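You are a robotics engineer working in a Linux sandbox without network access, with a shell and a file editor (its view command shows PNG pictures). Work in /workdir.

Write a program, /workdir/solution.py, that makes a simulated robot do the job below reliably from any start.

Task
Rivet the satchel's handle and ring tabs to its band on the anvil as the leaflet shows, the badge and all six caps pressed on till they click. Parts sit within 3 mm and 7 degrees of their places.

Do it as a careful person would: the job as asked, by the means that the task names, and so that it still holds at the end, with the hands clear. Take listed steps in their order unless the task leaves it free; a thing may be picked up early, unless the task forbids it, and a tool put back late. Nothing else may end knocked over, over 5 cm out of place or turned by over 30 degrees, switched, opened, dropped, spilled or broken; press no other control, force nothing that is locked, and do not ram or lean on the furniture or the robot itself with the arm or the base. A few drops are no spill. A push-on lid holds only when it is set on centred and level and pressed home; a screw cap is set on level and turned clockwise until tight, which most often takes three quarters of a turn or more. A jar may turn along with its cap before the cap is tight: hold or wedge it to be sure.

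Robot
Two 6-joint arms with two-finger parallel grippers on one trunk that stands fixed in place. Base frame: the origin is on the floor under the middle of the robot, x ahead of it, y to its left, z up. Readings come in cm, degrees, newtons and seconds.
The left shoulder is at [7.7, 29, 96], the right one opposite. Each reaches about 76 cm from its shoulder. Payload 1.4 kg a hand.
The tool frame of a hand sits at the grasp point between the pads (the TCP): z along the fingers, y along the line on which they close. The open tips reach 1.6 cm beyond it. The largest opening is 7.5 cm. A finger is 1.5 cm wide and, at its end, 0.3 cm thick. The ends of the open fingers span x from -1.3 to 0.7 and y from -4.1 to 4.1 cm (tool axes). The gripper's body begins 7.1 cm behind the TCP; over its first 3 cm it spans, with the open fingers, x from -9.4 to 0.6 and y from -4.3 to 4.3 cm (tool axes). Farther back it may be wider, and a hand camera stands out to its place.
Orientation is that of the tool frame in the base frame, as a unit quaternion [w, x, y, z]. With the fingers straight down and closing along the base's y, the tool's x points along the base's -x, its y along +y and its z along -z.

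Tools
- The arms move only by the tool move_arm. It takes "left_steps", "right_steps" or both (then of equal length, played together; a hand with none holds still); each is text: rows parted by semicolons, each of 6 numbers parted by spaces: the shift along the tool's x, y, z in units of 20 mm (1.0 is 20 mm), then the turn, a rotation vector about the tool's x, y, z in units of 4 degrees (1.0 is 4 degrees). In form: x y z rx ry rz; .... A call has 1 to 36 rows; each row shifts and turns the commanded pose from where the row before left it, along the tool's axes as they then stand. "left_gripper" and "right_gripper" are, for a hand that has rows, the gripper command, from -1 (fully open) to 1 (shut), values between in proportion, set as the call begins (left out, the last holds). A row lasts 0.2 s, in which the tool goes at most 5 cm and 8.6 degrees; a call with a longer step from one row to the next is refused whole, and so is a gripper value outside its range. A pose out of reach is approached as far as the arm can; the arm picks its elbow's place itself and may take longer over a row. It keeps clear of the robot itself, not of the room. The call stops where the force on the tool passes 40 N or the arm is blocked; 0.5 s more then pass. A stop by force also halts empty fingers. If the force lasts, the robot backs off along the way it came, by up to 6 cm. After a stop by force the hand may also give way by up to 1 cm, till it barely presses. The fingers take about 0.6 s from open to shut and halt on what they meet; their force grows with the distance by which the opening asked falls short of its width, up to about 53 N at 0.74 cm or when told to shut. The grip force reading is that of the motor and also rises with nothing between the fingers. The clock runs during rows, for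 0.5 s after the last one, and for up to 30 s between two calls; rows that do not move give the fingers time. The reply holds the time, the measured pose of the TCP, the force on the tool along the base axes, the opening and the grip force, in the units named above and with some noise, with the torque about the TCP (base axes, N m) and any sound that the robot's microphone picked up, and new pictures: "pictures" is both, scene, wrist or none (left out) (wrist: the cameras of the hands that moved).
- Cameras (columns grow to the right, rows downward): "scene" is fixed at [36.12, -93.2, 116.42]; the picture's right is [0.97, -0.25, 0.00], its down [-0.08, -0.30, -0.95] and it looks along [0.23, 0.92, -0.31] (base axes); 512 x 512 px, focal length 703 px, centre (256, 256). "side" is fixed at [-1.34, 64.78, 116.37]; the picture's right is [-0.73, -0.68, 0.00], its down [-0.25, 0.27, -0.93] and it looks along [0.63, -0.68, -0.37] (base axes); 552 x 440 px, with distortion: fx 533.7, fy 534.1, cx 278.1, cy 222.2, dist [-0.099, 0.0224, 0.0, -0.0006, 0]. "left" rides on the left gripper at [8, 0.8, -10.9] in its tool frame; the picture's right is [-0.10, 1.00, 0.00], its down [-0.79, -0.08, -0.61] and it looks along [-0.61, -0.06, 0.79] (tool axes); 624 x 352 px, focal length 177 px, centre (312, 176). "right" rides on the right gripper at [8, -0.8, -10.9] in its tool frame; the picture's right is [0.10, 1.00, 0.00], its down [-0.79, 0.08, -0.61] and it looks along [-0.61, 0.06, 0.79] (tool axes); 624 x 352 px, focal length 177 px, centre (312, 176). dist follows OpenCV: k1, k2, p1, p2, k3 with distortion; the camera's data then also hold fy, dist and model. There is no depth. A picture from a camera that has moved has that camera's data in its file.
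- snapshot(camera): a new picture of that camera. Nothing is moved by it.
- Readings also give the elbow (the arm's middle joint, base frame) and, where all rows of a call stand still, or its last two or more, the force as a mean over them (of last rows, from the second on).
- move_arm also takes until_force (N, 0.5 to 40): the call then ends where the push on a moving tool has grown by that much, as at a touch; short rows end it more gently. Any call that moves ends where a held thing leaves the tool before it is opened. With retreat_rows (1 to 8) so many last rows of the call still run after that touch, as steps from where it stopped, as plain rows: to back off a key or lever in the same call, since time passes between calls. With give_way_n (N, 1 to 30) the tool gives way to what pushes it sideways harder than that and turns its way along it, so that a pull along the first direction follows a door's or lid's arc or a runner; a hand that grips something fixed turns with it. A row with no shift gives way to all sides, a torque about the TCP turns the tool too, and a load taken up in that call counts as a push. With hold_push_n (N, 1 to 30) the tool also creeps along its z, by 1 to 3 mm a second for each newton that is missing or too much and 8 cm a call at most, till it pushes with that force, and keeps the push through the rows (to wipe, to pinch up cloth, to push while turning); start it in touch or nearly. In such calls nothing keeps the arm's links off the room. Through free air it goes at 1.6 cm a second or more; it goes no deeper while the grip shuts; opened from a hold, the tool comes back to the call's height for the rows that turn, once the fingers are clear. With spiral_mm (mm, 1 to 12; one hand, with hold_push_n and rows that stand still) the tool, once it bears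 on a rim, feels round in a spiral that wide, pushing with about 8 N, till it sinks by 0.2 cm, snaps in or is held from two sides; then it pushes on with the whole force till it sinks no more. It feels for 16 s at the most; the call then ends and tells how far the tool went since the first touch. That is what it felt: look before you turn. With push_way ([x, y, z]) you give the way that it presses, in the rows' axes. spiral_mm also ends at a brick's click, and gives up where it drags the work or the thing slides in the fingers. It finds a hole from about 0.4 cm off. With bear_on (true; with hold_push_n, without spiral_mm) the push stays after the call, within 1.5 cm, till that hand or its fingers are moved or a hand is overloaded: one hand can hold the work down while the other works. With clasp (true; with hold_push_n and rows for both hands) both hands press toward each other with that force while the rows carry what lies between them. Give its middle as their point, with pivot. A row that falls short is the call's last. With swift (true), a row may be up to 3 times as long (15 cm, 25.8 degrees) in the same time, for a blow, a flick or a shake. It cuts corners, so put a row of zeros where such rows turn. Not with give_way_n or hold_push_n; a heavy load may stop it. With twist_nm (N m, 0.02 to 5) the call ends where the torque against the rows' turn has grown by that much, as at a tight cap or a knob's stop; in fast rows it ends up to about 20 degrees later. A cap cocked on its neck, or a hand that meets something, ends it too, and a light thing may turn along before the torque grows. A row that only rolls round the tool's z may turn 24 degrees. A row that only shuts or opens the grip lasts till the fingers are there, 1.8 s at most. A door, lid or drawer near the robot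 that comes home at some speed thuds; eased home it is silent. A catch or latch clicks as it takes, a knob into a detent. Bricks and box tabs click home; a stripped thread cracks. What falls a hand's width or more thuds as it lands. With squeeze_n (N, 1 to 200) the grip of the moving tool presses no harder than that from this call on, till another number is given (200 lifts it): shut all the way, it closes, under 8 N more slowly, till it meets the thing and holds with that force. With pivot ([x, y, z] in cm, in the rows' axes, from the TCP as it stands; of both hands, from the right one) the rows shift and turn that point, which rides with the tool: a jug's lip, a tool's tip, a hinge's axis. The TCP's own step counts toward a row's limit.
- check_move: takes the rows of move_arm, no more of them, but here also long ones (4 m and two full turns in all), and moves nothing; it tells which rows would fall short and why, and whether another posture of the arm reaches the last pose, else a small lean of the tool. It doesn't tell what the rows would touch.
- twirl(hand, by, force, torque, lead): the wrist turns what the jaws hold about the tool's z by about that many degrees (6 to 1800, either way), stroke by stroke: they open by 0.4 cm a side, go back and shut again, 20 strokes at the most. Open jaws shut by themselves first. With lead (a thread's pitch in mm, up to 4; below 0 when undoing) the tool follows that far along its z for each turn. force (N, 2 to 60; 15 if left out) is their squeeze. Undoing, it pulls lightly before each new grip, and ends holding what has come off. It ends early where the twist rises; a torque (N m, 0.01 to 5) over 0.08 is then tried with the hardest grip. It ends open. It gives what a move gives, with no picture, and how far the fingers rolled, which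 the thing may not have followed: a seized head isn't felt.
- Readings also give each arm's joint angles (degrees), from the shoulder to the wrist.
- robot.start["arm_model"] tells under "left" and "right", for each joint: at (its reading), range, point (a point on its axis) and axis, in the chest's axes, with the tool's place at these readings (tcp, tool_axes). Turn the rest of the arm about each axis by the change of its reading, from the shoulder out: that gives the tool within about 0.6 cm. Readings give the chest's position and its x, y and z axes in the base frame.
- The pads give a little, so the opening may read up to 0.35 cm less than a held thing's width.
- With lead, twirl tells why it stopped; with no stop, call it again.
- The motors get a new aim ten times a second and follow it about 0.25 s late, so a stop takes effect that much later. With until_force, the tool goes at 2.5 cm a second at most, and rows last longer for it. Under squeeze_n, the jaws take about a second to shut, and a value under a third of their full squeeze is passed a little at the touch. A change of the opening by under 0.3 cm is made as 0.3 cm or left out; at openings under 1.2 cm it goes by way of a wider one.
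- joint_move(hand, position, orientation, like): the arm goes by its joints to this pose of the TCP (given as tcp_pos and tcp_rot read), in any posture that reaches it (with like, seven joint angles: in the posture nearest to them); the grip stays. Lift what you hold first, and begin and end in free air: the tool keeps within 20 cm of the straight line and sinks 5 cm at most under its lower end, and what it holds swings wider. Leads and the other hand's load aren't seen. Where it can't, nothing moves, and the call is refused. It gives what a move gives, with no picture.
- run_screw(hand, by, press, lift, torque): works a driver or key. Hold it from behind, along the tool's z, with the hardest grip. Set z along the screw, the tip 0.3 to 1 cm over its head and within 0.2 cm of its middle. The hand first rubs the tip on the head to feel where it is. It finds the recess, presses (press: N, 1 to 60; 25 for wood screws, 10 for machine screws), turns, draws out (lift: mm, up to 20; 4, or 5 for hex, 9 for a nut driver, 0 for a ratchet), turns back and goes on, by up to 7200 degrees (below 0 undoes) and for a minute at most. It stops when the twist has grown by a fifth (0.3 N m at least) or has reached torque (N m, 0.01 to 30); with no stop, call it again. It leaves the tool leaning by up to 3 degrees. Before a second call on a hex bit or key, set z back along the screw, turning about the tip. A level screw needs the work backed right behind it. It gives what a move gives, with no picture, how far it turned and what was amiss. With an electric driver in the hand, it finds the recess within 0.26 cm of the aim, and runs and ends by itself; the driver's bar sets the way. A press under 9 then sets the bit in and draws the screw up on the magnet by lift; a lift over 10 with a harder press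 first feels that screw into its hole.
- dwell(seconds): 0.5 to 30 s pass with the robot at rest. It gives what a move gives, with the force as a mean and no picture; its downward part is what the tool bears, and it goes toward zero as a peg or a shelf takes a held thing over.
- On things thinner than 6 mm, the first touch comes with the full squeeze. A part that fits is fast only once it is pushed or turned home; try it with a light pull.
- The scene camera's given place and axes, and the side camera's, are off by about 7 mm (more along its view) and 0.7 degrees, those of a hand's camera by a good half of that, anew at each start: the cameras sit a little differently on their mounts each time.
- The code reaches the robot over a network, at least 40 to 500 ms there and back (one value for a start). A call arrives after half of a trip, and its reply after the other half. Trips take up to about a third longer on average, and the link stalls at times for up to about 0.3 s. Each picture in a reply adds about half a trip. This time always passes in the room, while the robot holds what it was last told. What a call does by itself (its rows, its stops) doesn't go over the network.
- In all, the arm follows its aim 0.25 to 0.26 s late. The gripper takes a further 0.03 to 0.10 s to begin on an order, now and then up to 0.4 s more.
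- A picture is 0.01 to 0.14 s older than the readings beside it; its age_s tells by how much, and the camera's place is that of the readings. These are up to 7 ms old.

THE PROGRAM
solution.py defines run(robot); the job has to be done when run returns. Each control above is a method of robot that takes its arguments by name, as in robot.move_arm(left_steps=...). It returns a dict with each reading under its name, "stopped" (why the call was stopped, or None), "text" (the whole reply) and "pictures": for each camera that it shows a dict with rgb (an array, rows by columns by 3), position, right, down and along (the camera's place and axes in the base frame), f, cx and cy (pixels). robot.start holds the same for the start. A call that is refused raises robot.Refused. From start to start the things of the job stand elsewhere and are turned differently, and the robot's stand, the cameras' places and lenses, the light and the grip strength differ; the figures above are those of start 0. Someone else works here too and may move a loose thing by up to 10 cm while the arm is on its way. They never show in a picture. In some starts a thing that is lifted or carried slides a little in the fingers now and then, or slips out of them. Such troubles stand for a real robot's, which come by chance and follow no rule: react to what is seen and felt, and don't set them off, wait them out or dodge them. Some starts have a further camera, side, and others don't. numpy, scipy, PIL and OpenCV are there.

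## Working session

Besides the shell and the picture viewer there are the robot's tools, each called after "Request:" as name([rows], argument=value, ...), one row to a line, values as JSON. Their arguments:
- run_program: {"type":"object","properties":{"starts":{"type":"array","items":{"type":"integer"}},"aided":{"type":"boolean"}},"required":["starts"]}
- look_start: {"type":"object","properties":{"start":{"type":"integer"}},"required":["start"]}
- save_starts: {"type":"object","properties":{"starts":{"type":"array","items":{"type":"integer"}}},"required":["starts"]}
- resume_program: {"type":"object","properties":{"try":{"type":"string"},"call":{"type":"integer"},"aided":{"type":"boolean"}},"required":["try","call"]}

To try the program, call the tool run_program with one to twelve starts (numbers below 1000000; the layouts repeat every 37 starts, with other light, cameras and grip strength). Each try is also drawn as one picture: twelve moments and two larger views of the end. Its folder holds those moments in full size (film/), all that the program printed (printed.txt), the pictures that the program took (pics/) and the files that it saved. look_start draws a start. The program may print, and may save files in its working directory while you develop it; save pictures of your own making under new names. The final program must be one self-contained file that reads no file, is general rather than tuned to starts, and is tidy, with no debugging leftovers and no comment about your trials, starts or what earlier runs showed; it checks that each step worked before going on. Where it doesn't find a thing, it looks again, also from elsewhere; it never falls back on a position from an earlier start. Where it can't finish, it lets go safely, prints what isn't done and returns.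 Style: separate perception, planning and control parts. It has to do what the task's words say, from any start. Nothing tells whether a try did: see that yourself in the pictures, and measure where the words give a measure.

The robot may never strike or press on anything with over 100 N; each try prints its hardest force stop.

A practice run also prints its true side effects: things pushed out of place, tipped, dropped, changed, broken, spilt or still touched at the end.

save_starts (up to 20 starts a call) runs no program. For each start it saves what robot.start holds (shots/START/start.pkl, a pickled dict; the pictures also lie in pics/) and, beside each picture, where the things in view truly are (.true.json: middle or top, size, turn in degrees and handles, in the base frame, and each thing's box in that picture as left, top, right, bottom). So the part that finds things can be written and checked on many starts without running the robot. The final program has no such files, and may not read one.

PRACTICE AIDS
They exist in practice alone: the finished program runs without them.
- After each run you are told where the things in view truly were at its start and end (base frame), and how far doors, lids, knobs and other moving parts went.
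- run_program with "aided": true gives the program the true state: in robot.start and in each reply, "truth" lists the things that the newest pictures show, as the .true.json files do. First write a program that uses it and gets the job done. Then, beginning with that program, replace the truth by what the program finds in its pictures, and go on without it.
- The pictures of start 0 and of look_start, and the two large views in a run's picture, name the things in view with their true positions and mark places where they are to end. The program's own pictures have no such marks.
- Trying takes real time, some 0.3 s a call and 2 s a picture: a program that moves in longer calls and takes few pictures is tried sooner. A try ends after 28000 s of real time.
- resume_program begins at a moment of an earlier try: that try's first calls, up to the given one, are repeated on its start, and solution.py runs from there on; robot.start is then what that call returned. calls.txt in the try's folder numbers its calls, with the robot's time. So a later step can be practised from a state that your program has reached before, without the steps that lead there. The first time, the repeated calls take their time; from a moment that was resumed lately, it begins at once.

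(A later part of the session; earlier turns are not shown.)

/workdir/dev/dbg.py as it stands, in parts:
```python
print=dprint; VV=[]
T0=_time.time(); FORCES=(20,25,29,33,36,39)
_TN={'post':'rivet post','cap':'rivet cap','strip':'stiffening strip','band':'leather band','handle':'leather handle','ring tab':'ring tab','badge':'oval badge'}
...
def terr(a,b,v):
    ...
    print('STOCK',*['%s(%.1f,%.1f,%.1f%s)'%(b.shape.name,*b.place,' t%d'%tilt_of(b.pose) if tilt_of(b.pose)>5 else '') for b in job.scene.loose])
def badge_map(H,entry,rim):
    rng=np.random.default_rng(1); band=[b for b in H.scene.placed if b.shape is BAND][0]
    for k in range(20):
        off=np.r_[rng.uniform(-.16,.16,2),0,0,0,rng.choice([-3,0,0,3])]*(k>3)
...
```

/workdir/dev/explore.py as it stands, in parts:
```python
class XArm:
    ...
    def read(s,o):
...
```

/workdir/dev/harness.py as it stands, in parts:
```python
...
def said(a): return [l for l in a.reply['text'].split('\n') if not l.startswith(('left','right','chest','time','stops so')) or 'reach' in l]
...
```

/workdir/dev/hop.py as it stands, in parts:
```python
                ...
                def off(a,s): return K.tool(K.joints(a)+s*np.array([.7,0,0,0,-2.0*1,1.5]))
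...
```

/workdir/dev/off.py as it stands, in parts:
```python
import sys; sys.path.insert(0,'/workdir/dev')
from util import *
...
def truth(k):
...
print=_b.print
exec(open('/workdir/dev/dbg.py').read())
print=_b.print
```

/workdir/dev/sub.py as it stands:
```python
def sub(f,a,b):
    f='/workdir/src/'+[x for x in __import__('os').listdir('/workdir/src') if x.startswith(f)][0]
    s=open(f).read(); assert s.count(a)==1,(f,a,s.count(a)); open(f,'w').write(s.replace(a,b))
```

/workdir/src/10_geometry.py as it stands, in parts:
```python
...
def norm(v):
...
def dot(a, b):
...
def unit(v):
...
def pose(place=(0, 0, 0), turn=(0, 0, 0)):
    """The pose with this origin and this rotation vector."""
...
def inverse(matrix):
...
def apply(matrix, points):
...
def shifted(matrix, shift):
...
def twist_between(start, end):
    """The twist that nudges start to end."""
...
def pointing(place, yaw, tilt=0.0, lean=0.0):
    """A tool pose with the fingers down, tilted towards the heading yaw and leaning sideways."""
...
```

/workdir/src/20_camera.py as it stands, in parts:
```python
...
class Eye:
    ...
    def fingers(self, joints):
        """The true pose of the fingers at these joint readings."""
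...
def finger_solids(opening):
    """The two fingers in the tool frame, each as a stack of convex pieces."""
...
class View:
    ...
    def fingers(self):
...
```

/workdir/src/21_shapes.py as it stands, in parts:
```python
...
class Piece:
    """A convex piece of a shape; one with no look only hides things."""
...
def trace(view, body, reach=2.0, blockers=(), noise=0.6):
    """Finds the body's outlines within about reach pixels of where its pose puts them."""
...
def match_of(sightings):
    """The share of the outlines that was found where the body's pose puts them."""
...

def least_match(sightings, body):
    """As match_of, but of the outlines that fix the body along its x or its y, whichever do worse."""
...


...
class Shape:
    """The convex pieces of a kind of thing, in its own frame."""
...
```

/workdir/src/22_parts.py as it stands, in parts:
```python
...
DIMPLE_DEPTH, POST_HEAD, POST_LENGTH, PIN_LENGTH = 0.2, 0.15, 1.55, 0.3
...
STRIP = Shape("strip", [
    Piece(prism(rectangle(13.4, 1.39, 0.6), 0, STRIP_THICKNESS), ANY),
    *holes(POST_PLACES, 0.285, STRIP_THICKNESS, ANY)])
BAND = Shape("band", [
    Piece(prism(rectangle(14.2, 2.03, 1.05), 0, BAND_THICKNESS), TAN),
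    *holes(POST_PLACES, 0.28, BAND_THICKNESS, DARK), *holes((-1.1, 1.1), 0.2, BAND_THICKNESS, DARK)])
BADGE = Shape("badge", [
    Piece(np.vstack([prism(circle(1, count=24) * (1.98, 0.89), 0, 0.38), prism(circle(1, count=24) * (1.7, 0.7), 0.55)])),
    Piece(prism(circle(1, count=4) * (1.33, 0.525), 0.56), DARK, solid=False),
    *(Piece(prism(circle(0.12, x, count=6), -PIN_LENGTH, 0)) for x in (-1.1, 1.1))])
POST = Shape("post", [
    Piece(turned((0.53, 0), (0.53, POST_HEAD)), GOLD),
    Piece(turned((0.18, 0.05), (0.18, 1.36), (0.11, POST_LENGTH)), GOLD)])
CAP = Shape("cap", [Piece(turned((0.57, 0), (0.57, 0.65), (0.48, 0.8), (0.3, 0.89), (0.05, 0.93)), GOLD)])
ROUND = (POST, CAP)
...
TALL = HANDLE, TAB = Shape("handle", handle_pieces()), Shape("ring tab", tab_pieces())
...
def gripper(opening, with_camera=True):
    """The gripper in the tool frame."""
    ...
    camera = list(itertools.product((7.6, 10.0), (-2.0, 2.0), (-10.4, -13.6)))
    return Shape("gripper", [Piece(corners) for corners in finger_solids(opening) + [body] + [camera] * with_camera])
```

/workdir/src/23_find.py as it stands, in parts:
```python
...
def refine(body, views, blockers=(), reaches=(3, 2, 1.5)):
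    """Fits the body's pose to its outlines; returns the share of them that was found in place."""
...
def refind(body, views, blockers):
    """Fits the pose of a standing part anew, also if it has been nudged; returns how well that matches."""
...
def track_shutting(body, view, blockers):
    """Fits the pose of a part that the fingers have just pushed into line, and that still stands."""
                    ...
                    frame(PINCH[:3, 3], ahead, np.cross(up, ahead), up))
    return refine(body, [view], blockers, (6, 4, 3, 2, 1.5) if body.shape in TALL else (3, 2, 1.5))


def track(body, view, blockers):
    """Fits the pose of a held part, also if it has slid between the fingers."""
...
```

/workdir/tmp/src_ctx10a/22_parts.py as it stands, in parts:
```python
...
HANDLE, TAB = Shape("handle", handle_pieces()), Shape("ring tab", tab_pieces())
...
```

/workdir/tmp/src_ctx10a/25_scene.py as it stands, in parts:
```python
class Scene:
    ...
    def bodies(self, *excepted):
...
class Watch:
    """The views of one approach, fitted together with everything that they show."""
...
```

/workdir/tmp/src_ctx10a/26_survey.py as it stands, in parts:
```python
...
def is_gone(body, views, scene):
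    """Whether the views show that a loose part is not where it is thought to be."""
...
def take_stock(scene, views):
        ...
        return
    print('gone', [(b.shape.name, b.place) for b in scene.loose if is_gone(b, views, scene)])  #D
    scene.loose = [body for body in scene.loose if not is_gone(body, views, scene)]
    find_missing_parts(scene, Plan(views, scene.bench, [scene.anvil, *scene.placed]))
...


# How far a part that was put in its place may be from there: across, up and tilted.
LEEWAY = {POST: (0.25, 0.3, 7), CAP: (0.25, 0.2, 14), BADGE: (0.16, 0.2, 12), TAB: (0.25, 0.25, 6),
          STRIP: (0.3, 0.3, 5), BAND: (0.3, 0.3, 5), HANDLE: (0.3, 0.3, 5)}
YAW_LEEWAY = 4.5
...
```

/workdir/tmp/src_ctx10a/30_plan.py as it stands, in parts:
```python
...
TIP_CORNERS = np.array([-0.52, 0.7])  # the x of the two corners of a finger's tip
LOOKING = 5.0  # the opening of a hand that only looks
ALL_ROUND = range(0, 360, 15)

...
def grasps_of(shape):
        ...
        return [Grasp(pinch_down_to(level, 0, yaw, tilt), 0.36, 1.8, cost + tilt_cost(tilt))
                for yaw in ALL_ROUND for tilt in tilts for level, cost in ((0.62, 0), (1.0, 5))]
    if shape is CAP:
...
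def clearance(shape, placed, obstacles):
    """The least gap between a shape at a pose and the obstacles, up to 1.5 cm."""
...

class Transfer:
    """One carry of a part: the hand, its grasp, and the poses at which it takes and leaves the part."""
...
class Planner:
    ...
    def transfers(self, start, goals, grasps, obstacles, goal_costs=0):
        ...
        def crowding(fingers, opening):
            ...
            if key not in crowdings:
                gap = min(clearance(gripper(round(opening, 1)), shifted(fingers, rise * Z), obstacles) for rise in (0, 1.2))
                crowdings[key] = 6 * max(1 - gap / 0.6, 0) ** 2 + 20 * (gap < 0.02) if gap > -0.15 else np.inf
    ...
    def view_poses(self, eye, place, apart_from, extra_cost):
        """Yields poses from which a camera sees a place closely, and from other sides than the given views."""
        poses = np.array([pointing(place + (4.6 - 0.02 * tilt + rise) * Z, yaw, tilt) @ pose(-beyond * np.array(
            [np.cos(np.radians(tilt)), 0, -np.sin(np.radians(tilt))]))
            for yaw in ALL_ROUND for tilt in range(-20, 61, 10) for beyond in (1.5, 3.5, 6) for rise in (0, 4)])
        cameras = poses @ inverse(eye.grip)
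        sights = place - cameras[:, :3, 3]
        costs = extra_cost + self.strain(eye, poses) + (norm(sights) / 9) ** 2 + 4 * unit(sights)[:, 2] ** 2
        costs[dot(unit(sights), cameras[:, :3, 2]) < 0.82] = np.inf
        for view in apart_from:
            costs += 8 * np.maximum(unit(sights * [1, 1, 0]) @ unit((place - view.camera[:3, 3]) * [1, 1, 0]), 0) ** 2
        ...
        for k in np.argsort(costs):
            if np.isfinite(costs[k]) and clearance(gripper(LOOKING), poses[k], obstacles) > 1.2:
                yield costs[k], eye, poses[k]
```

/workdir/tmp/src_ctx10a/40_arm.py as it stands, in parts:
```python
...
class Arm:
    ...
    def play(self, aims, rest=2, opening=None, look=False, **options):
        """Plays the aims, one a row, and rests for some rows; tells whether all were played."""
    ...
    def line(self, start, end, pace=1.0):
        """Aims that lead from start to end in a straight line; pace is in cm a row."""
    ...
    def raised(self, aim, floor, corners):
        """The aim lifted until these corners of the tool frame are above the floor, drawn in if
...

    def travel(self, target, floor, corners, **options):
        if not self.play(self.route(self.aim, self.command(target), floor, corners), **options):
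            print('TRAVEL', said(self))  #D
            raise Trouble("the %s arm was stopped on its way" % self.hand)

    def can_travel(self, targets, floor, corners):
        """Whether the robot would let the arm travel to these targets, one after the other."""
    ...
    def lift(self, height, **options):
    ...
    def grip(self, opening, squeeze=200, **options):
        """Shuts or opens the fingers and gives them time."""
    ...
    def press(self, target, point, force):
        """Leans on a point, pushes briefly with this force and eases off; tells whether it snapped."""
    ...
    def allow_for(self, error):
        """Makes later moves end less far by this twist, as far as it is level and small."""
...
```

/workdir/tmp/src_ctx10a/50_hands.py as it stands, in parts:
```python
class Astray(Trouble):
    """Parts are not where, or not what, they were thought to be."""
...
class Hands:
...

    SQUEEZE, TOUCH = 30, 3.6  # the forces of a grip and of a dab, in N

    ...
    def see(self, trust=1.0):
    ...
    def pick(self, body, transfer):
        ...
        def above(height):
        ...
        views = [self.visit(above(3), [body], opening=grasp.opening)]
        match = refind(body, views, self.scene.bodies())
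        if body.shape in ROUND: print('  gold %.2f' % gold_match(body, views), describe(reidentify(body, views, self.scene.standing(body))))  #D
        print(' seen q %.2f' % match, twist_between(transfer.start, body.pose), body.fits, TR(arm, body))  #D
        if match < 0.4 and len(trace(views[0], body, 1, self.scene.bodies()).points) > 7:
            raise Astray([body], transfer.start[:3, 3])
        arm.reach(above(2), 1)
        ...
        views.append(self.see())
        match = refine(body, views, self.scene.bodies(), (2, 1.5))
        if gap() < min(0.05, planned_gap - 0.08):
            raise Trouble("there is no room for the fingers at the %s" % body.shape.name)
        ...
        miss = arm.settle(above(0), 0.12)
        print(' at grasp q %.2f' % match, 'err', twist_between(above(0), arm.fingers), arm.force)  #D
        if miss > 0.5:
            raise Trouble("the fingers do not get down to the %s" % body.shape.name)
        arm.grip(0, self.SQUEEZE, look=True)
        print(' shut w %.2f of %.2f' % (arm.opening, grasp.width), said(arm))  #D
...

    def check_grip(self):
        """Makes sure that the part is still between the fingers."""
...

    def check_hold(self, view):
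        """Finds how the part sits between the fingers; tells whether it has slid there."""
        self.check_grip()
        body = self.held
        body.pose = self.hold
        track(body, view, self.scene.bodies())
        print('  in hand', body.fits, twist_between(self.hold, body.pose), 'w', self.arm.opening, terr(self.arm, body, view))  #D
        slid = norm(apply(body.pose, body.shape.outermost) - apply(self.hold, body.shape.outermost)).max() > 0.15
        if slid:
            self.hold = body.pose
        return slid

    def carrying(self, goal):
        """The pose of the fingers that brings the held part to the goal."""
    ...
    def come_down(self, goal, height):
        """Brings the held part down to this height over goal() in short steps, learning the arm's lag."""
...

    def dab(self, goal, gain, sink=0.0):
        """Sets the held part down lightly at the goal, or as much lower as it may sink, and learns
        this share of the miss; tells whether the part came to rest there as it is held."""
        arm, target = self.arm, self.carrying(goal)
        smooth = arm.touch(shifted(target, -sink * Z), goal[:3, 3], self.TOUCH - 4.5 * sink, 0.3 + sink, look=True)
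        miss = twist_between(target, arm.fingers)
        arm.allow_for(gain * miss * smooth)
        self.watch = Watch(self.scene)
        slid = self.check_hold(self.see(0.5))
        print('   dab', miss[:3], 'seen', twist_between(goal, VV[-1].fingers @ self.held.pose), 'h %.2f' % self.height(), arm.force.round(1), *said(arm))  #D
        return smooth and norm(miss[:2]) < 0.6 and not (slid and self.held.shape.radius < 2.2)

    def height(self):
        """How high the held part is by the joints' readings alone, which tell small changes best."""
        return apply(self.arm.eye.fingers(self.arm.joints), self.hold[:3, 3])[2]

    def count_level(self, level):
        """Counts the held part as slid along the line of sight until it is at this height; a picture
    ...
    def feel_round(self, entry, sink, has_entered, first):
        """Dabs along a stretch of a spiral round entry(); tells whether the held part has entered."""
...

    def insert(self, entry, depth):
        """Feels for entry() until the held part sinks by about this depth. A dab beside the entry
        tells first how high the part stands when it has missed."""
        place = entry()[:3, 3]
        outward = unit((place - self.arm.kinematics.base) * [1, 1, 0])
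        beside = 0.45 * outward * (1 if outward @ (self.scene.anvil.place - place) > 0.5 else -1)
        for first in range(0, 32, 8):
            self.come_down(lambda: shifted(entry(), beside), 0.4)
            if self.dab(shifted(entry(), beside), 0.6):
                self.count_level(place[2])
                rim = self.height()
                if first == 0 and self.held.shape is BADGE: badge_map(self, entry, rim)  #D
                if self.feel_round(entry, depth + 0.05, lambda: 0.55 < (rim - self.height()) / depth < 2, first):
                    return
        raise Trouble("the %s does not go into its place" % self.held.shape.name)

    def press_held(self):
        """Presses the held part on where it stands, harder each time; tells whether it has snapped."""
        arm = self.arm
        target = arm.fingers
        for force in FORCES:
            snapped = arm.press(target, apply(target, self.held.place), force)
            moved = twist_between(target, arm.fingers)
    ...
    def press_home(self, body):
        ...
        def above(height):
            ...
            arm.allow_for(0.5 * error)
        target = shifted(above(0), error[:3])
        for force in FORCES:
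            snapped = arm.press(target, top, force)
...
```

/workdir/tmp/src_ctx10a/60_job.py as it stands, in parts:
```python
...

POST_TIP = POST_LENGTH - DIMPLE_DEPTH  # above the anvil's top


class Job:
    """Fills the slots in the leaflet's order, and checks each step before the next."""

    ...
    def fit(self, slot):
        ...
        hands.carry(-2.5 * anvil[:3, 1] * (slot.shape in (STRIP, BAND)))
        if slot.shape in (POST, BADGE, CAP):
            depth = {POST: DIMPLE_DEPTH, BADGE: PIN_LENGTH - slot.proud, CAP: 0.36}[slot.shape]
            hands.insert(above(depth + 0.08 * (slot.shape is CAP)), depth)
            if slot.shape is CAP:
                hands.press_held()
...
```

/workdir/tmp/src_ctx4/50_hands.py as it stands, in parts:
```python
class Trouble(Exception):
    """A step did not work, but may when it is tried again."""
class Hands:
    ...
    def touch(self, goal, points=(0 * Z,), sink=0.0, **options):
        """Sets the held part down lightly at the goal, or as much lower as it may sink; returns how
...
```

View /workdir/tmp/a.png

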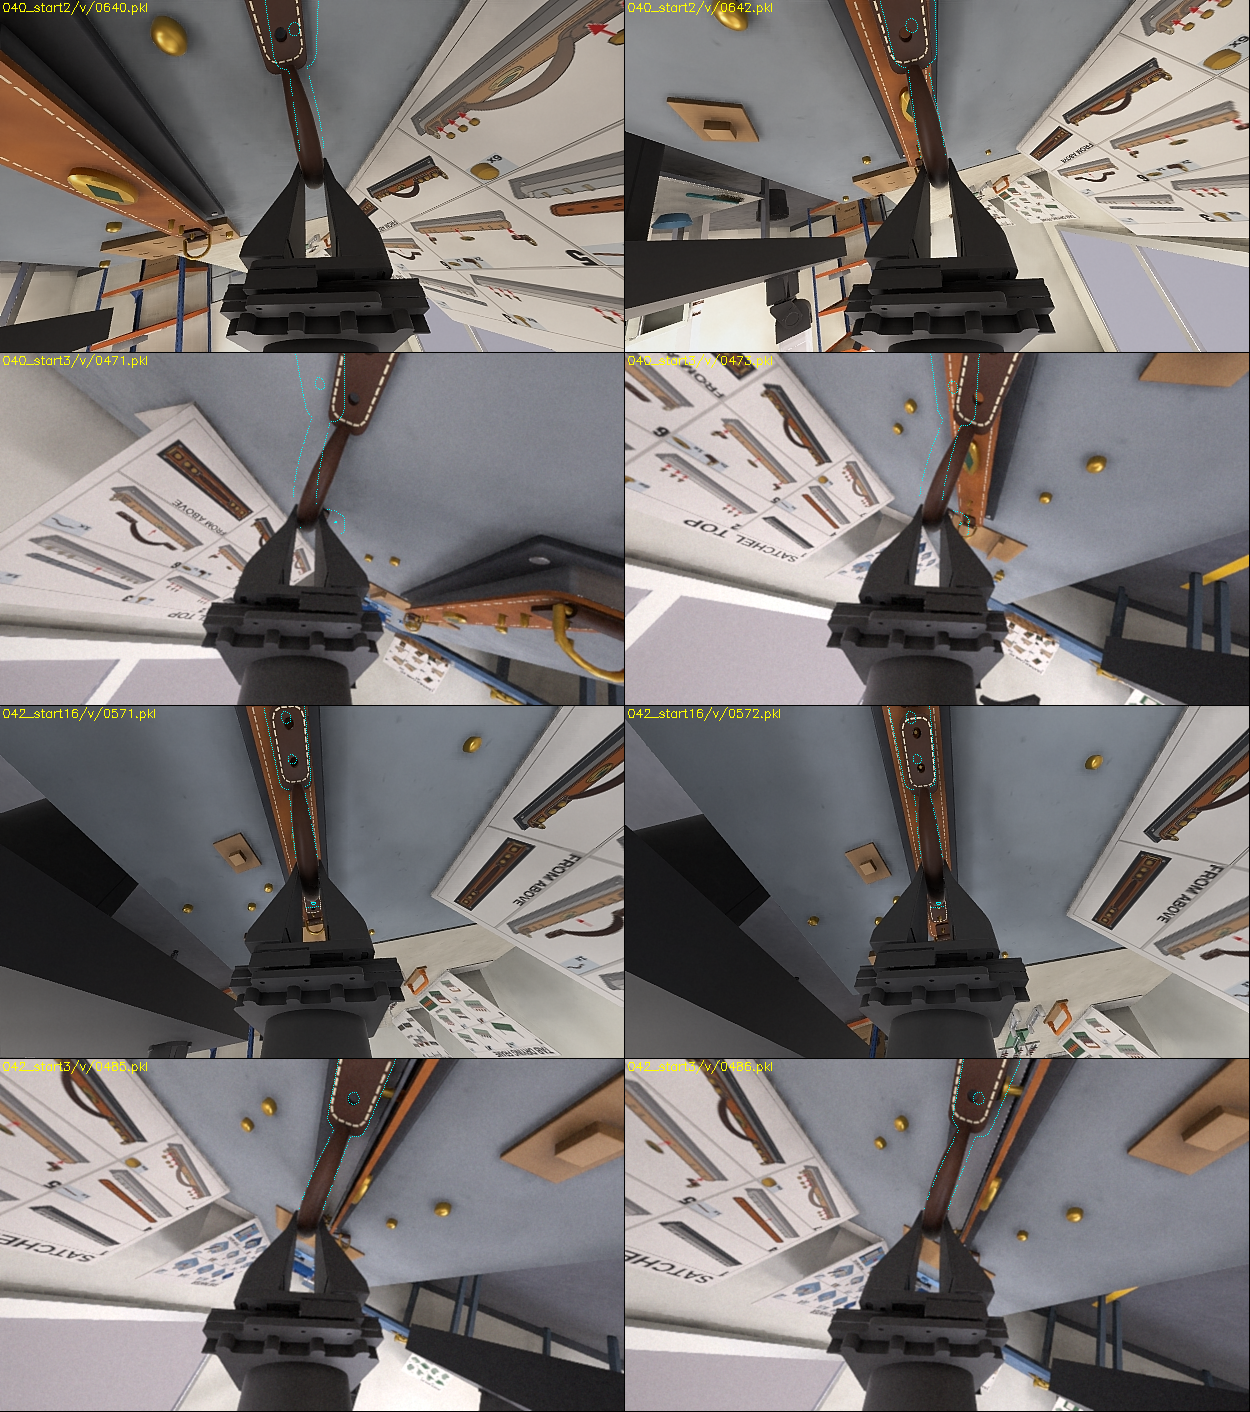

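```bash
cd /workdir && cat > tmp/e3.py <<'E'
import sys,re; sys.path.insert(0,'/workdir/dev')
from sub import sub
# view poses
sub('22','''    return Shape("gripper", [Piece(corners) for corners in finger_solids(opening) + [body] + [camera] * with_camera])''',
'''    return Shape("gripper", [Piece(corners) for corners in finger_solids(opening) + [body] + [camera] * with_camera])


def filled(hand):
    """A gripper with the room between its fingers counted as part of it."""
    *fingers, body, camera = hand.pieces
    return Shape(hand.name, [Piece(np.vstack([a.corners, b.corners])) for a, b in zip(fingers[::2], fingers[1::2])]
                 + [body, camera])


LOOKING = 5.0  # the opening of a hand that only looks
LOOKING_HAND = filled(gripper(LOOKING))''')
sub('30','LOOKING = 5.0  # the opening of a hand that only looks\n','')
sub('30','''        poses = np.array([pointing(place + (4.6 - 0.02 * tilt + rise) * Z, yaw, tilt) @ pose(-beyond * np.array(
            [np.cos(np.radians(tilt)), 0, -np.sin(np.radians(tilt))]))
            for yaw in ALL_ROUND for tilt in range(-20, 61, 10) for beyond in (1.5, 3.5, 6) for rise in (0, 4)])
''','''        stances = list(itertools.product(ALL_ROUND, range(-20, 51, 10), (1.5, 3.5, 6), (0, 4)))
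        poses = np.array([pose(place, yaw * Z) @ pointing((beyond, 0, 4.6 - 0.02 * tilt + rise), 0, tilt)
                          for yaw, tilt, beyond, rise in stances])
''')
sub('30','''        costs[dot(unit(sights), cameras[:, :3, 2]) < 0.82] = np.inf
''','''        costs += [0.3 * max(-tilt, tilt - 40, 0) for _, tilt, _, _ in stances]
        costs[dot(unit(sights), cameras[:, :3, 2]) < 0.82] = np.inf
''')
sub('30','''            if np.isfinite(costs[k]) and clearance(gripper(LOOKING), poses[k], obstacles) > 1.2:
''','''            if np.isfinite(costs[k]) and clearance_above(LOOKING_HAND, poses[k], obstacles) > 1.2:
''')
sub('30','''class Transfer:''','''def clearance_above(shape, placed, obstacles):
    """As clearance, also on the way down to that pose."""
    return min(clearance(shape, shifted(placed, rise * Z), obstacles) for rise in (0, 1.3, 3))


class Transfer:''')
sub('30','gap = min(clearance(gripper(round(opening, 1)), shifted(fingers, rise * Z), obstacles) for rise in (0, 1.2))','gap = clearance_above(gripper(round(opening, 1)), fingers, obstacles)')
sub('30','((0.62, 0), (1.0, 5))','((0.75, 0), (1.05, 5))')
sub('26','''    print('gone', [(b.shape.name, b.place) for b in scene.loose if is_gone(b, views, scene)])  #D
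''','')
sub('26','''LEEWAY = {POST: (0.25, 0.3, 7), CAP: (0.25, 0.2, 14), BADGE: (0.16, 0.2, 12), TAB: (0.25, 0.25, 6),
          STRIP: (0.3, 0.3, 5), BAND: (0.3, 0.3, 5), HANDLE: (0.3, 0.3, 5)}''','''LEEWAY = {POST: (0.25, 0.3, 8.5), CAP: (0.25, 0.2, 14), BADGE: (0.16, 0.2, 12), TAB: (0.25, 0.3, 7),
          STRIP: (0.5, 0.55, 8), BAND: (0.4, 0.45, 6), HANDLE: (0.4, 0.45, 6)}''')
# travel
sub('40','''    def travel(self, target, floor, corners, **options):
        if not''','''    def travel(self, target, floor, corners, **options):
        """Goes to the target by way of the floor; the fingers open or shut only once they are up there."""
        up = self.raised(self.aim, floor, corners)
        if abs(options.get("opening", self.opening) - self.opening) > 0.5 and up[2, 3] > self.aim[2, 3] + 1:
            self.play(self.line(self.aim, up, 2.0), rest=0)
        if not''')
s=open('/workdir/src/50_hands.py').read()
a=s.index('        arm.grip(0, self.SQUEEZE, look=True)'); b=s.index('    def check_grip')
s=s[:a]+'''        self.shut_on(body, grasp)
        self.transfer = transfer
        arm.lift(2.5)
        self.check_grip()

    def shut_on(self, body, grasp):
        """Shuts the fingers on a part and finds how it sits between them."""
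        arm = self.arm
        squeeze = self.FIRM_SQUEEZE if body.shape is HANDLE else self.SQUEEZE
        arm.grip(0, squeeze, look=True)
        if body.shape is POST and arm.opening > grasp.width + 0.3:  # on the head instead of the shaft
            print(' shut on head', arm.opening)  #D
            arm.grip(grasp.opening)
            arm.lift(0.7)
            arm.grip(0, squeeze, look=True)
        print(' shut w %.2f of %.2f' % (arm.opening, grasp.width), said(arm))  #D
        view, stood = self.see(), body.pose
        held = inverse(view.fingers) @ stood
        body.pose, body.holder = shifted(held, -apply(held, grasp.point_in_part)[1] * Y), arm.eye
        track_shutting(body, view, self.scene.bodies())
        print('  in hand', twist_between(held, body.pose), 'w', self.arm.opening, terr(self.arm, body, view))  #D
        if not 0.75 * grasp.width - 0.1 < arm.opening < grasp.width + 0.3 or belies(view, body, self.scene.bodies(), 40):
            body.pose, body.holder = stood, None
            arm.grip(grasp.opening)
            raise Astray([body], body.place)
        if body in self.scene.loose:
            body.berth = stood
        self.held, self.hold, self.width = body, body.pose, arm.opening

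'''+s[b:]
a=s.index('    def check_hold'); b=s.index('    def carrying')
s=s[:a]+'''    def check_hold(self, view):
        """Finds how the part sits between the fingers now."""
        self.check_grip()
        body = self.held
        body.pose = self.hold
        track(body, view, self.scene.bodies())
        print('  in hand', body.fits, twist_between(self.hold, body.pose), 'w', self.arm.opening, terr(self.arm, body, view))  #D
        if norm(apply(body.pose, body.shape.outermost) - apply(self.hold, body.shape.outermost)).max() > 0.15:
            self.hold = body.pose

'''+s[b:]
a=s.index('    def dab('); b=s.index('    def height')
s=s[:a]+'''    def dab(self, goal, gain, sink=0.0):
        """Sets the held part down lightly at the goal, or as much lower as it may sink, and learns
        this share of the miss; tells whether the part came to rest there. A post or cap hides its
        place, so only the other parts are looked at."""
        arm, target, look = self.arm, self.carrying(goal), self.held.shape not in ROUND
        smooth = arm.touch(shifted(target, -sink * Z), goal[:3, 3], self.TOUCH - 4.5 * sink, 0.3 + sink, look=look)
        self.check_grip()
        miss = twist_between(target, arm.fingers)
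        arm.allow_for(gain * miss * smooth)
        if look:
            self.watch = Watch(self.scene)
            self.check_hold(self.see(0.5))
        print('   dab', miss[:3], 'seen', twist_between(goal, (VV[-1] if look else arm).fingers @ self.held.pose), 'h %.2f' % self.height(), arm.force.round(1), *said(arm))  #D
        return smooth and norm(miss[:2]) < 0.6

'''+s[b:]
a=s.index('    def insert('); b=s.index('    def press_held')
s=s[:a]+'''    def insert(self, entry, depth):
        """Feels for entry() until the held part sinks by about this depth. Where that is little, a
        dab beside the entry tells first how high the part stands when it has missed."""
        def has_entered():
            misses.append(self.height())
            return max(0.5 * depth - 0.01, 0.07) < np.median(misses[:-1]) - misses[-1] < 2 * depth

        place, shallow = entry()[:3, 3], depth < 0.3
        outward = unit((place - self.arm.kinematics.base) * [1, 1, 0])
        beside = 0.45 * shallow * outward * (1 if outward @ (self.scene.anvil.place - place) > 0.5 else -1)
        for first in range(0, 32, 8):
            self.come_down(lambda: shifted(entry(), beside), 0.4)
            if shallow:
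                if not self.dab(shifted(entry(), beside), 0.6):
                    continue
                self.count_level(place[2])
            misses = [self.height() + place[2] - apply(self.arm.fingers, self.held.place)[2]]
            if self.feel_round(entry, depth + 0.05, has_entered, first):
                return
        raise Trouble("the %s does not go into its place" % self.held.shape.name)

'''+s[b:]
open('/workdir/src/50_hands.py','w').write(s)
sub('50','SQUEEZE, TOUCH = 30, 3.6  # the forces of a grip and of a dab, in N','''SQUEEZE, FIRM_SQUEEZE, TOUCH = 30, 50, 3.6  # the forces of grips and of a dab, in N
    PRESSES = (20, 25, 29, 33, 36, 39)''')
sub('50','''        for force in FORCES:
            snapped = arm.press(target, apply''','''        for force in self.PRESSES:
            snapped = arm.press(target, apply''')
sub('50','''        target = shifted(above(0), error[:3])
        for force in FORCES:''','''        if norm(error[:3]) > 0.45 or arm.opening > 0.8:
            raise Trouble("the fingertips do not get onto the %s" % body.shape.name)
        target = shifted(above(0), error[:3])
        for force in self.PRESSES:''')
sub('50','''        if match < 0.4 and len(trace(views[0], body, 1, self.scene.bodies()).points) > 7:
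''','''        if belies(views[0], body, self.scene.bodies(), 7):
''')
sub('50','''        match = refind(body, views, self.scene.bodies())
        if body.shape in ROUND: print''','''        refind(body, views, self.scene.bodies())
        if body.shape in ROUND: print''')
sub('50',"print(' seen q %.2f' % match, twist","print(' seen', twist")
sub('50','''        match = refine(body, views, self.scene.bodies(), (2, 1.5))
''','''        refine(body, views, self.scene.bodies(), (2, 1.5))
''')
sub('50',"print(' at grasp q %.2f' % match, 'err'","print(' at grasp err'")
sub('21','''def least_match(''','''def belies(view, body, blockers, enough):
    """Whether a view should show enough points of the body's outlines, and most are not there."""
    sighting = trace(view, body, 1.5, blockers)
    print('  belies', len(sighting.points), '%.2f' % match_of([sighting]))  #D
    return len(sighting.points) > enough and match_of([sighting]) < 0.4


def least_match(''')
sub('23','''    return refine(body, [view], blockers, (6, 4, 3, 2, 1.5) if body.shape in TALL else (3, 2, 1.5))''','''    refine(body, [view], blockers, (6, 4, 3, 2, 1.5) if body.shape in TALL else (3, 2, 1.5))''')
s=open('/workdir/dev/dbg.py').read().replace('; FORCES=(20,25,29,33,36,39)',''); s=s[:s.index('def badge_map')]; open('/workdir/dev/dbg.py','w').write(s)
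E
python3 tmp/e3.py && ./mk.sh && python3 - <<'E'
exec(open('/workdir/dev/off.py').read())
p=np.array([1,2,3.]); yaw,tilt,b=40,25,3.5
print(pointing(p+4*Z,yaw,tilt)@pose(-b*np.array([np.cos(np.radians(tilt)),0,-np.sin(np.radians(tilt))])))
print(pose(p,yaw*Z)@pointing((b,0,4),0,tilt))
E
```

```text
[[-0.69 -0.64  0.32  3.68]
 [-0.58  0.77  0.27  4.25]
 [-0.42  0.   -0.91  7.  ]
 [ 0.    0.    0.    1.  ]]
[[-0.69 -0.64  0.32  3.68]
 [-0.58  0.77  0.27  4.25]
 [-0.42  0.   -0.91  7.  ]
 [ 0.    0.    0.    1.  ]]
```

```bash
cd /workdir && cat > tmp/e4.py <<'E'
import sys,re; sys.path.insert(0,'/workdir/dev')
from sub import sub
sub('50','''    def insert(self, entry, depth):
        """Feels for entry() until the held part sinks by about this depth. Where that is little, a
        dab beside the entry tells first how high the part stands when it has missed."""
        def has_entered():
            misses.append(self.height())
            return max(0.5 * depth - 0.01, 0.07) < np.median(misses[:-1]) - misses[-1] < 2 * depth
''','''    def insert(self, entry, depth, enough):
        """Feels for entry(), a hole of this depth, until the held part sinks by enough. If the hole
        is shallow, a dab beside it tells first how high the part stands when it has missed."""
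        def has_entered():
            misses.append(self.height())
            return enough < np.median(misses[:-1]) - misses[-1] < 2 * depth
''')
sub('60','''        if slot.shape in (POST, BADGE, CAP):
            depth = {POST: DIMPLE_DEPTH, BADGE: PIN_LENGTH - slot.proud, CAP: 0.36}[slot.shape]
            hands.insert(above(depth + 0.08 * (slot.shape is CAP)), depth)
''','''        if slot.shape in SINKINGS:
            depth, enough = SINKINGS[slot.shape]
            hands.insert(above(depth), depth, enough)
''')
sub('60','''POST_TIP = POST_LENGTH - DIMPLE_DEPTH  # above the anvil's top
''','''POST_TIP = POST_LENGTH - DIMPLE_DEPTH  # above the anvil's top

# How far a part sinks unforced when it has found its place, and how much of that proves it.
SINKINGS = {POST: (DIMPLE_DEPTH, 0.11), BADGE: (0.16, 0.07), CAP: (0.4, 0.2)}
''')
E
python3 tmp/e4.py; grep -n "ANVIL\|STOCK\|PLAN\|RELAY\|TROUBLE\|STEP DONE\|Stopped\|refused" runs/042_start31/dev.txt | cut -c1-260 | head -70
```

```text
13:ANVIL [56.47  9.21 74.  ] 89.9 call 58 cpu 72 mem ['157608', '135804']
14:STOCK band(57.2,28.7,76.0) strip(55.6,35.2,76.0) handle(70.2,10.2,74.0) badge(46.7,5.7,75.4) ring tab(65.2,7.1,74.0) ring tab(63.0,-1.7,74.0) cap(45.0,10.9,74.0) post(40.6,18.6,74.0) cap(51.1,8.0,74.9 t179) cap(45.9,-1.8,74.0) cap(48.0,-10.5,76.1 t179) cap(
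35:ANVIL [56.47  9.21 74.  ] 89.9 call 141 cpu 378 mem ['182148', '182148']
36:STOCK band(57.3,28.8,76.0) strip(55.5,35.1,76.1) handle(70.3,10.2,73.9) badge(46.8,5.6,75.4) ring tab(65.2,7.0,74.0) ring tab(63.1,-1.7,73.9) cap(45.0,10.9,74.0) post(40.6,18.6,74.0) cap(51.1,8.0,74.9 t179) cap(45.9,-1.8,74.0) cap(48.0,-10.5,76.1 t179) cap(
39:PLAN post at 12.1 cm from  post [40.6 18.6 74. ]->[56.5 21.3 76.4] left cost 0.4 tilt 20->20 az -90->-15 at [-0.  -0.3  0.9]
75:PLAN post at 9.6 cm from t post [45.6 14.1 74. ]->[56.5 18.8 76.4] left cost 0.4 tilt 20->20 az -90->-15 at [-0.  -0.3  0.9]
104:TROUBLE the post does not go into its place call 221
108:PLAN post at 9.6 cm from t post [48.2 15.5 74. ]->[56.5 18.8 76.4] left cost 0.4 tilt 20->20 az -90->-15 at [-0.  -0.3  0.9]
164:PLAN post at 7.5 cm from t post [40.2 -5.7 74. ]->[56.5 16.7 76.4] left cost 0.5 tilt 20->20 az -90->-15 at [-0.  -0.3  0.9]
193:STEP DONE the post at 12.1 cm from the anvil's middle call 314 real 2513
194:PLAN post at -12.1 cm from post [ 37.7 -19.8  74. ]->[56.5 -2.9 76.4] right cost 1.1 tilt 30->30 az 105->30 at [-0.1  0.3  1. ]
210:PLAN post at -9.6 cm from  post [45.6 13.9 74. ]->[56.5 -0.4 76.4] left cost 1.3 tilt 35->35 az 60->-30 at [0.1 0.2 1. ]
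247:ANVIL [56.47  9.21 74.  ] 89.9 call 437 cpu 665 mem ['181956', '152904']
248:STOCK band(57.3,28.6,76.0) handle(70.3,10.2,73.9) badge(46.8,5.5,75.4) ring tab(65.2,7.1,74.0) ring tab(63.1,-1.7,73.9) cap(45.0,10.7,74.0) cap(45.9,-1.8,74.0) cap(49.5,-3.4,74.0) cap(52.2,16.7,74.0) cap(51.1,8.0,74.9 t179) cap(48.0,-10.4,75.2) strip(55.6,
270:ANVIL [56.47  9.21 74.  ] 89.9 call 520 cpu 870 mem ['181956', '152904']
271:STOCK band(57.3,28.7,75.9) handle(70.3,10.2,73.9) badge(46.9,5.6,75.4) ring tab(65.2,7.1,74.0) ring tab(63.1,-1.7,73.9) cap(45.0,10.7,74.0) cap(45.9,-1.8,74.0) cap(49.5,-3.4,74.0) cap(52.2,16.7,74.0) cap(51.1,8.0,74.9 t179) cap(48.0,-10.4,75.2) strip(55.6,
293:ANVIL [56.47  9.21 74.  ] 89.9 call 601 cpu 1053 mem ['181956', '152904']
294:STOCK band(57.2,28.7,76.0) handle(70.3,10.2,73.9) badge(46.8,5.6,75.4) ring tab(65.2,7.1,74.0) ring tab(63.1,-1.7,73.9) cap(45.0,10.7,74.0) cap(45.9,-1.8,74.0) cap(49.5,-3.4,74.0) cap(52.2,16.7,74.0) cap(51.1,8.0,74.9 t179) cap(48.0,-10.4,75.2) strip(55.6,
316:ANVIL [56.47  9.21 74.  ] 89.9 call 683 cpu 1263 mem ['181956', '152904']
317:STOCK band(57.3,28.6,76.0) handle(70.3,10.3,73.9) badge(46.9,5.6,75.4) ring tab(65.2,7.1,74.0) ring tab(63.1,-1.7,73.9) cap(45.0,10.7,74.0) cap(45.9,-1.8,74.0) cap(49.5,-3.4,74.0) cap(52.2,16.7,74.0) cap(51.1,8.0,74.9 t179) cap(48.0,-10.4,75.2) strip(55.6,
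349:ANVIL [56.47  9.21 74.  ] 89.9 call 771 cpu 1500 mem ['181956', '156120']
350:STOCK band(57.3,28.6,76.0) handle(70.3,10.3,73.9) badge(46.9,5.6,75.4) ring tab(65.2,7.1,73.9) ring tab(63.0,-1.7,73.9) cap(45.0,10.7,74.0) cap(45.9,-1.8,74.0) cap(49.5,-3.4,74.0) cap(52.2,16.7,74.0) cap(51.1,8.0,74.9 t179) cap(48.0,-10.4,75.2) strip(55.7,
351:TROUBLE no post can be taken up call 771
355:STEP DONE the post at 12.1 cm from the anvil's middle call 778 real 6120
373:ANVIL [56.47  9.21 74.  ] 89.9 call 810 cpu 1608 mem ['181956', '141304']
374:STOCK band(57.2,28.7,76.1) handle(70.3,10.3,73.9) badge(46.9,5.6,75.4) ring tab(65.2,7.1,73.9) ring tab(63.0,-1.7,73.9) cap(45.0,10.7,74.0) cap(45.9,-1.8,74.0) cap(49.5,-3.4,74.0) cap(52.2,16.7,74.0) cap(51.1,8.0,74.9 t179) cap(48.0,-10.4,75.2) post(68.1,-
375:PLAN post at -7.5 cm from  post [68.1 -3.7 73.9]->[56.5  1.7 76.4] right cost 6.0 tilt 50->50 az 15->30 at [0.2 0.1 1.2]
400:STEP DONE the post at -12.1 cm from the anvil's middle call 841 real 6386
401:TROUBLE no hand gets at a strip call 841
405:STEP DONE the post at 12.1 cm from the anvil's middle call 848 real 6399
409:STEP DONE the post at -12.1 cm from the anvil's middle call 855 real 6413
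410:TROUBLE no hand gets at a strip call 855
414:STEP DONE the post at 12.1 cm from the anvil's middle call 863 real 6429
418:STEP DONE the post at -12.1 cm from the anvil's middle call 870 real 6442
419:TROUBLE no hand gets at a strip call 870
423:STEP DONE the post at 12.1 cm from the anvil's middle call 878 real 6458
427:STEP DONE the post at -12.1 cm from the anvil's middle call 885 real 6472
428:TROUBLE no hand gets at a strip call 885
432:STEP DONE the post at 12.1 cm from the anvil's middle call 893 real 6489
```

```bash
cd /workdir && sed -n '1,38p;228,247p' runs/042_start31/dev.txt | cut -c1-420; python3 - <<'E'
exec(open('/workdir/dev/off.py').read())
for t in truth(31): print(t['name'],t['centre'],t.get('yaw'),t.get('tilt'),t.get('size'))
E
```

```text
  cand anvil 0 [(array([56.,  9.]), 1.28), (array([56., 11.]), 1.06), (array([56.,  7.]), 1.06)]
  cand rivet block 0 [(array([ 52., -16.]), 1.57), (array([ 52., -16.]), 1.08), (array([ 53., -16.]), 1.05)]
  cand band 2.0 [(array([57., 29.]), 1.57), (array([55., 28.]), 1.15), (array([59., 29.]), 1.17)]
  cand strip 2.0 [(array([56., 35.]), 1.49), (array([51., 34.]), 0.98), (array([58., 36.]), 1.07)]
  cand handle 0 [(array([70., 10.]), 1.29), (array([68.,  8.]), 0.51), (array([69., 13.]), 0.49)]
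  cand badge 1.4 [(array([47.,  5.]), 1.49), (array([73., 46.]), 0.91), (array([74., 49.]), 0.94)]
  cand ring tab 0 [(array([45.,  5.]), 0.89), (array([65.,  7.]), 1.1), (array([46., 53.]), 0.73)]
  cand ring tab 0 [(array([45.,  5.]), 0.89), (array([46., 53.]), 0.73), (array([49., 52.]), 0.91)]
  cand ring tab 1.2 [(array([ 48., -12.]), 0.41), (array([ 46., -10.]), 0.4)]
gone []
  cand ring tab 0 [(array([63., -2.]), 1.33), (array([63.,  2.]), 0.94), (array([65., 10.]), 0.87)]
rivets [('post', array([40.6, 18.6, 74. ]), 0, 0.96), ('post', array([45.5, 14.1, 74. ]), 0, 0.87), ('cap', array([45.8, -1.8, 74. ]), 0, 0.93), ('cap', array([51.1,  8. , 74.9]), 180, 0.95), ('cap', array([49.5, -3.5, 74. ]), 0, 0.88), ('cap', array([52.2, 16.8, 74. ]), 0, 0.84), ('cap', array([44.9, 10.9, 74. ]), 0, 0.97), ('cap', array([ 48. , -10.5,  76.1]), 180, 0.9), ('post', array([40.1, -5.8, 74. ]), 0, 0.77)
ANVIL [56.47  9.21 74.  ] 89.9 call 58 cpu 72 mem ['157608', '135804']
STOCK band(57.2,28.7,76.0) strip(55.6,35.2,76.0) handle(70.2,10.2,74.0) badge(46.7,5.7,75.4) ring tab(65.2,7.1,74.0) ring tab(63.0,-1.7,74.0) cap(45.0,10.9,74.0) post(40.6,18.6,74.0) cap(51.1,8.0,74.9 t179) cap(45.9,-1.8,74.0) cap(48.0,-10.5,76.1 t179) cap(49.5,-3.4,74.0) post(45.6,14.1,74.0) cap(52.3,16.7,74.0) post(40.2,-5.7,74.0) post(48.2,15.5,74.0) post(37.7,-19.8,74.0)
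gone []
rivets []
gone []
rivets []
gone []
rivets []
gone [('post', array([40.16, -5.72, 74.02]))]
rivets []
gone []
rivets []
gone []
rivets []
gone []
rivets []
gone []
rivets []
gone []
rivets [('post', array([40.2, -5.7, 74. ]), 0, 0.87)]
gone []
rivets []
ANVIL [56.47  9.21 74.  ] 89.9 call 141 cpu 378 mem ['182148', '182148']
STOCK band(57.3,28.8,76.0) strip(55.5,35.1,76.1) handle(70.3,10.2,73.9) badge(46.8,5.6,75.4) ring tab(65.2,7.0,74.0) ring tab(63.1,-1.7,73.9) cap(45.0,10.9,74.0) post(40.6,18.6,74.0) cap(51.1,8.0,74.9 t179) cap(45.9,-1.8,74.0) cap(48.0,-10.5,76.1 t179) cap(49.5,-3.4,74.0) post(45.6,14.1,74.0) cap(52.2,16.7,74.0) post(48.2,15.5,74.0) post(37.7,-19.8,74.0) post(40.2,-5.7,74.0)
EXAMINED cap [51.1  8.  74.9] t179 0.00 -> cap [51.1  8.  74.9] t179 1.04 T [52.1, 7.7, 74.5] y43 t180
EXAMINED cap [ 48.  -10.5  76.1] t179 0.00 -> cap [ 48.  -10.4  75.2] t0 0.95 T [49.1, -10.5, 75.7] y57 t0
gone []
rivets []
gone []
rivets []
gone []
rivets []
gone []
rivets []
gone []
rivets []
gone [('strip', array([55.58, 34.13, 75.83]))]
  cand strip 2.0 [(array([56., 35.]), 1.3), (array([51., 34.]), 0.87), (array([58., 36.]), 0.92)]
rivets []
gone []
rivets []
gone []
rivets []
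gone []
rivets []
ANVIL [56.47  9.21 74.  ] 89.9 call 437 cpu 665 mem ['181956', '152904']
stiffening strip [56.6, 34.8, 76.1] 14.0 0 [26.8, 2.8, 0.2]
leather band [58.3, 28.3, 76.2] 14.0 0 [28.4, 4.0, 0.3]
rivet post [46.7, 13.8, 74.8] 84.0 0 [1.1, 1.1, 1.6]
rivet post [38.9, -19.8, 74.8] -55.0 0 [1.1, 1.1, 1.6]
rivet post [49.3, 15.2, 74.8] 71.0 0 [1.1, 1.1, 1.6]
rivet post [69.1, -3.8, 74.8] 136.0 0 [1.1, 1.1, 1.6]
rivet post [41.7, 18.3, 74.8] -134.0 0 [1.1, 1.1, 1.6]
rivet post [41.3, -5.8, 74.8] 83.0 0 [1.1, 1.1, 1.6]
leather handle [71.3, 10.0, 76.7] -87.0 0 [21.2, 2.4, 5.6]
ring tab [64.1, -1.3, 75.5] 87.0 0 [2.9, 3.1, 3.0]
ring tab [66.3, 7.4, 75.5] 86.0 0 [2.9, 3.1, 3.0]
rivet cap [52.1, 7.7, 74.5] 43.0 180 [1.2, 1.2, 1.0]
rivet cap [49.1, -10.5, 75.7] 57.0 0 [1.2, 1.2, 1.0]
rivet cap [53.3, 16.4, 74.5] 144.0 0 [1.2, 1.2, 1.0]
rivet cap [47.0, -2.0, 74.5] 35.0 0 [1.2, 1.2, 1.0]
rivet cap [50.6, -3.6, 74.5] 129.0 0 [1.2, 1.2, 1.0]
```

Request:
look_start(start=31)

```text
time_s: 0.0
left_tcp_pos: [34.5, 28.04, 96.33]
left_tcp_rot: [0.0, 0.003, 1.0, 0.003]
left_ft_force: [0.5, 0.3, 0.3]
left_ft_torque: [0.03, -0.01, -0.03]
left_grip_width: 7.49
left_grasp_force: 0.0
left_joint angles: [3.6, 12.6, 0.0, 94.3, 73.0, 90.3, 3.2]
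left_elbow: [13.8, 29.49, 121.79]
right_tcp_pos: [29.14, -41.95, 98.76]
right_tcp_rot: [0.001, 0.0, 1.0, -0.008]
right_ft_force: [-0.3, 0.4, 0.0]
right_ft_torque: [0.01, 0.0, -0.03]
right_grip_width: 7.49
right_grasp_force: 0.0
right_joint angles: [-23.0, 5.7, 0.0, 96.8, 77.0, 90.7, -23.0]
right_elbow: [10.31, -31.81, 122.29]
chest position: [0.01, -0.01, 96.0]
chest axes: [[1.0, -0.0004, 0.0], [0.0004, 1.0, 0.0], [0.0, 0.0, 1.0]]
pictures: runs/044_start31/pics/000_scene.png, runs/044_start31/pics/000_right.png, runs/044_start31/pics/000_left.png, runs/044_start31/pics/000_side.png
```

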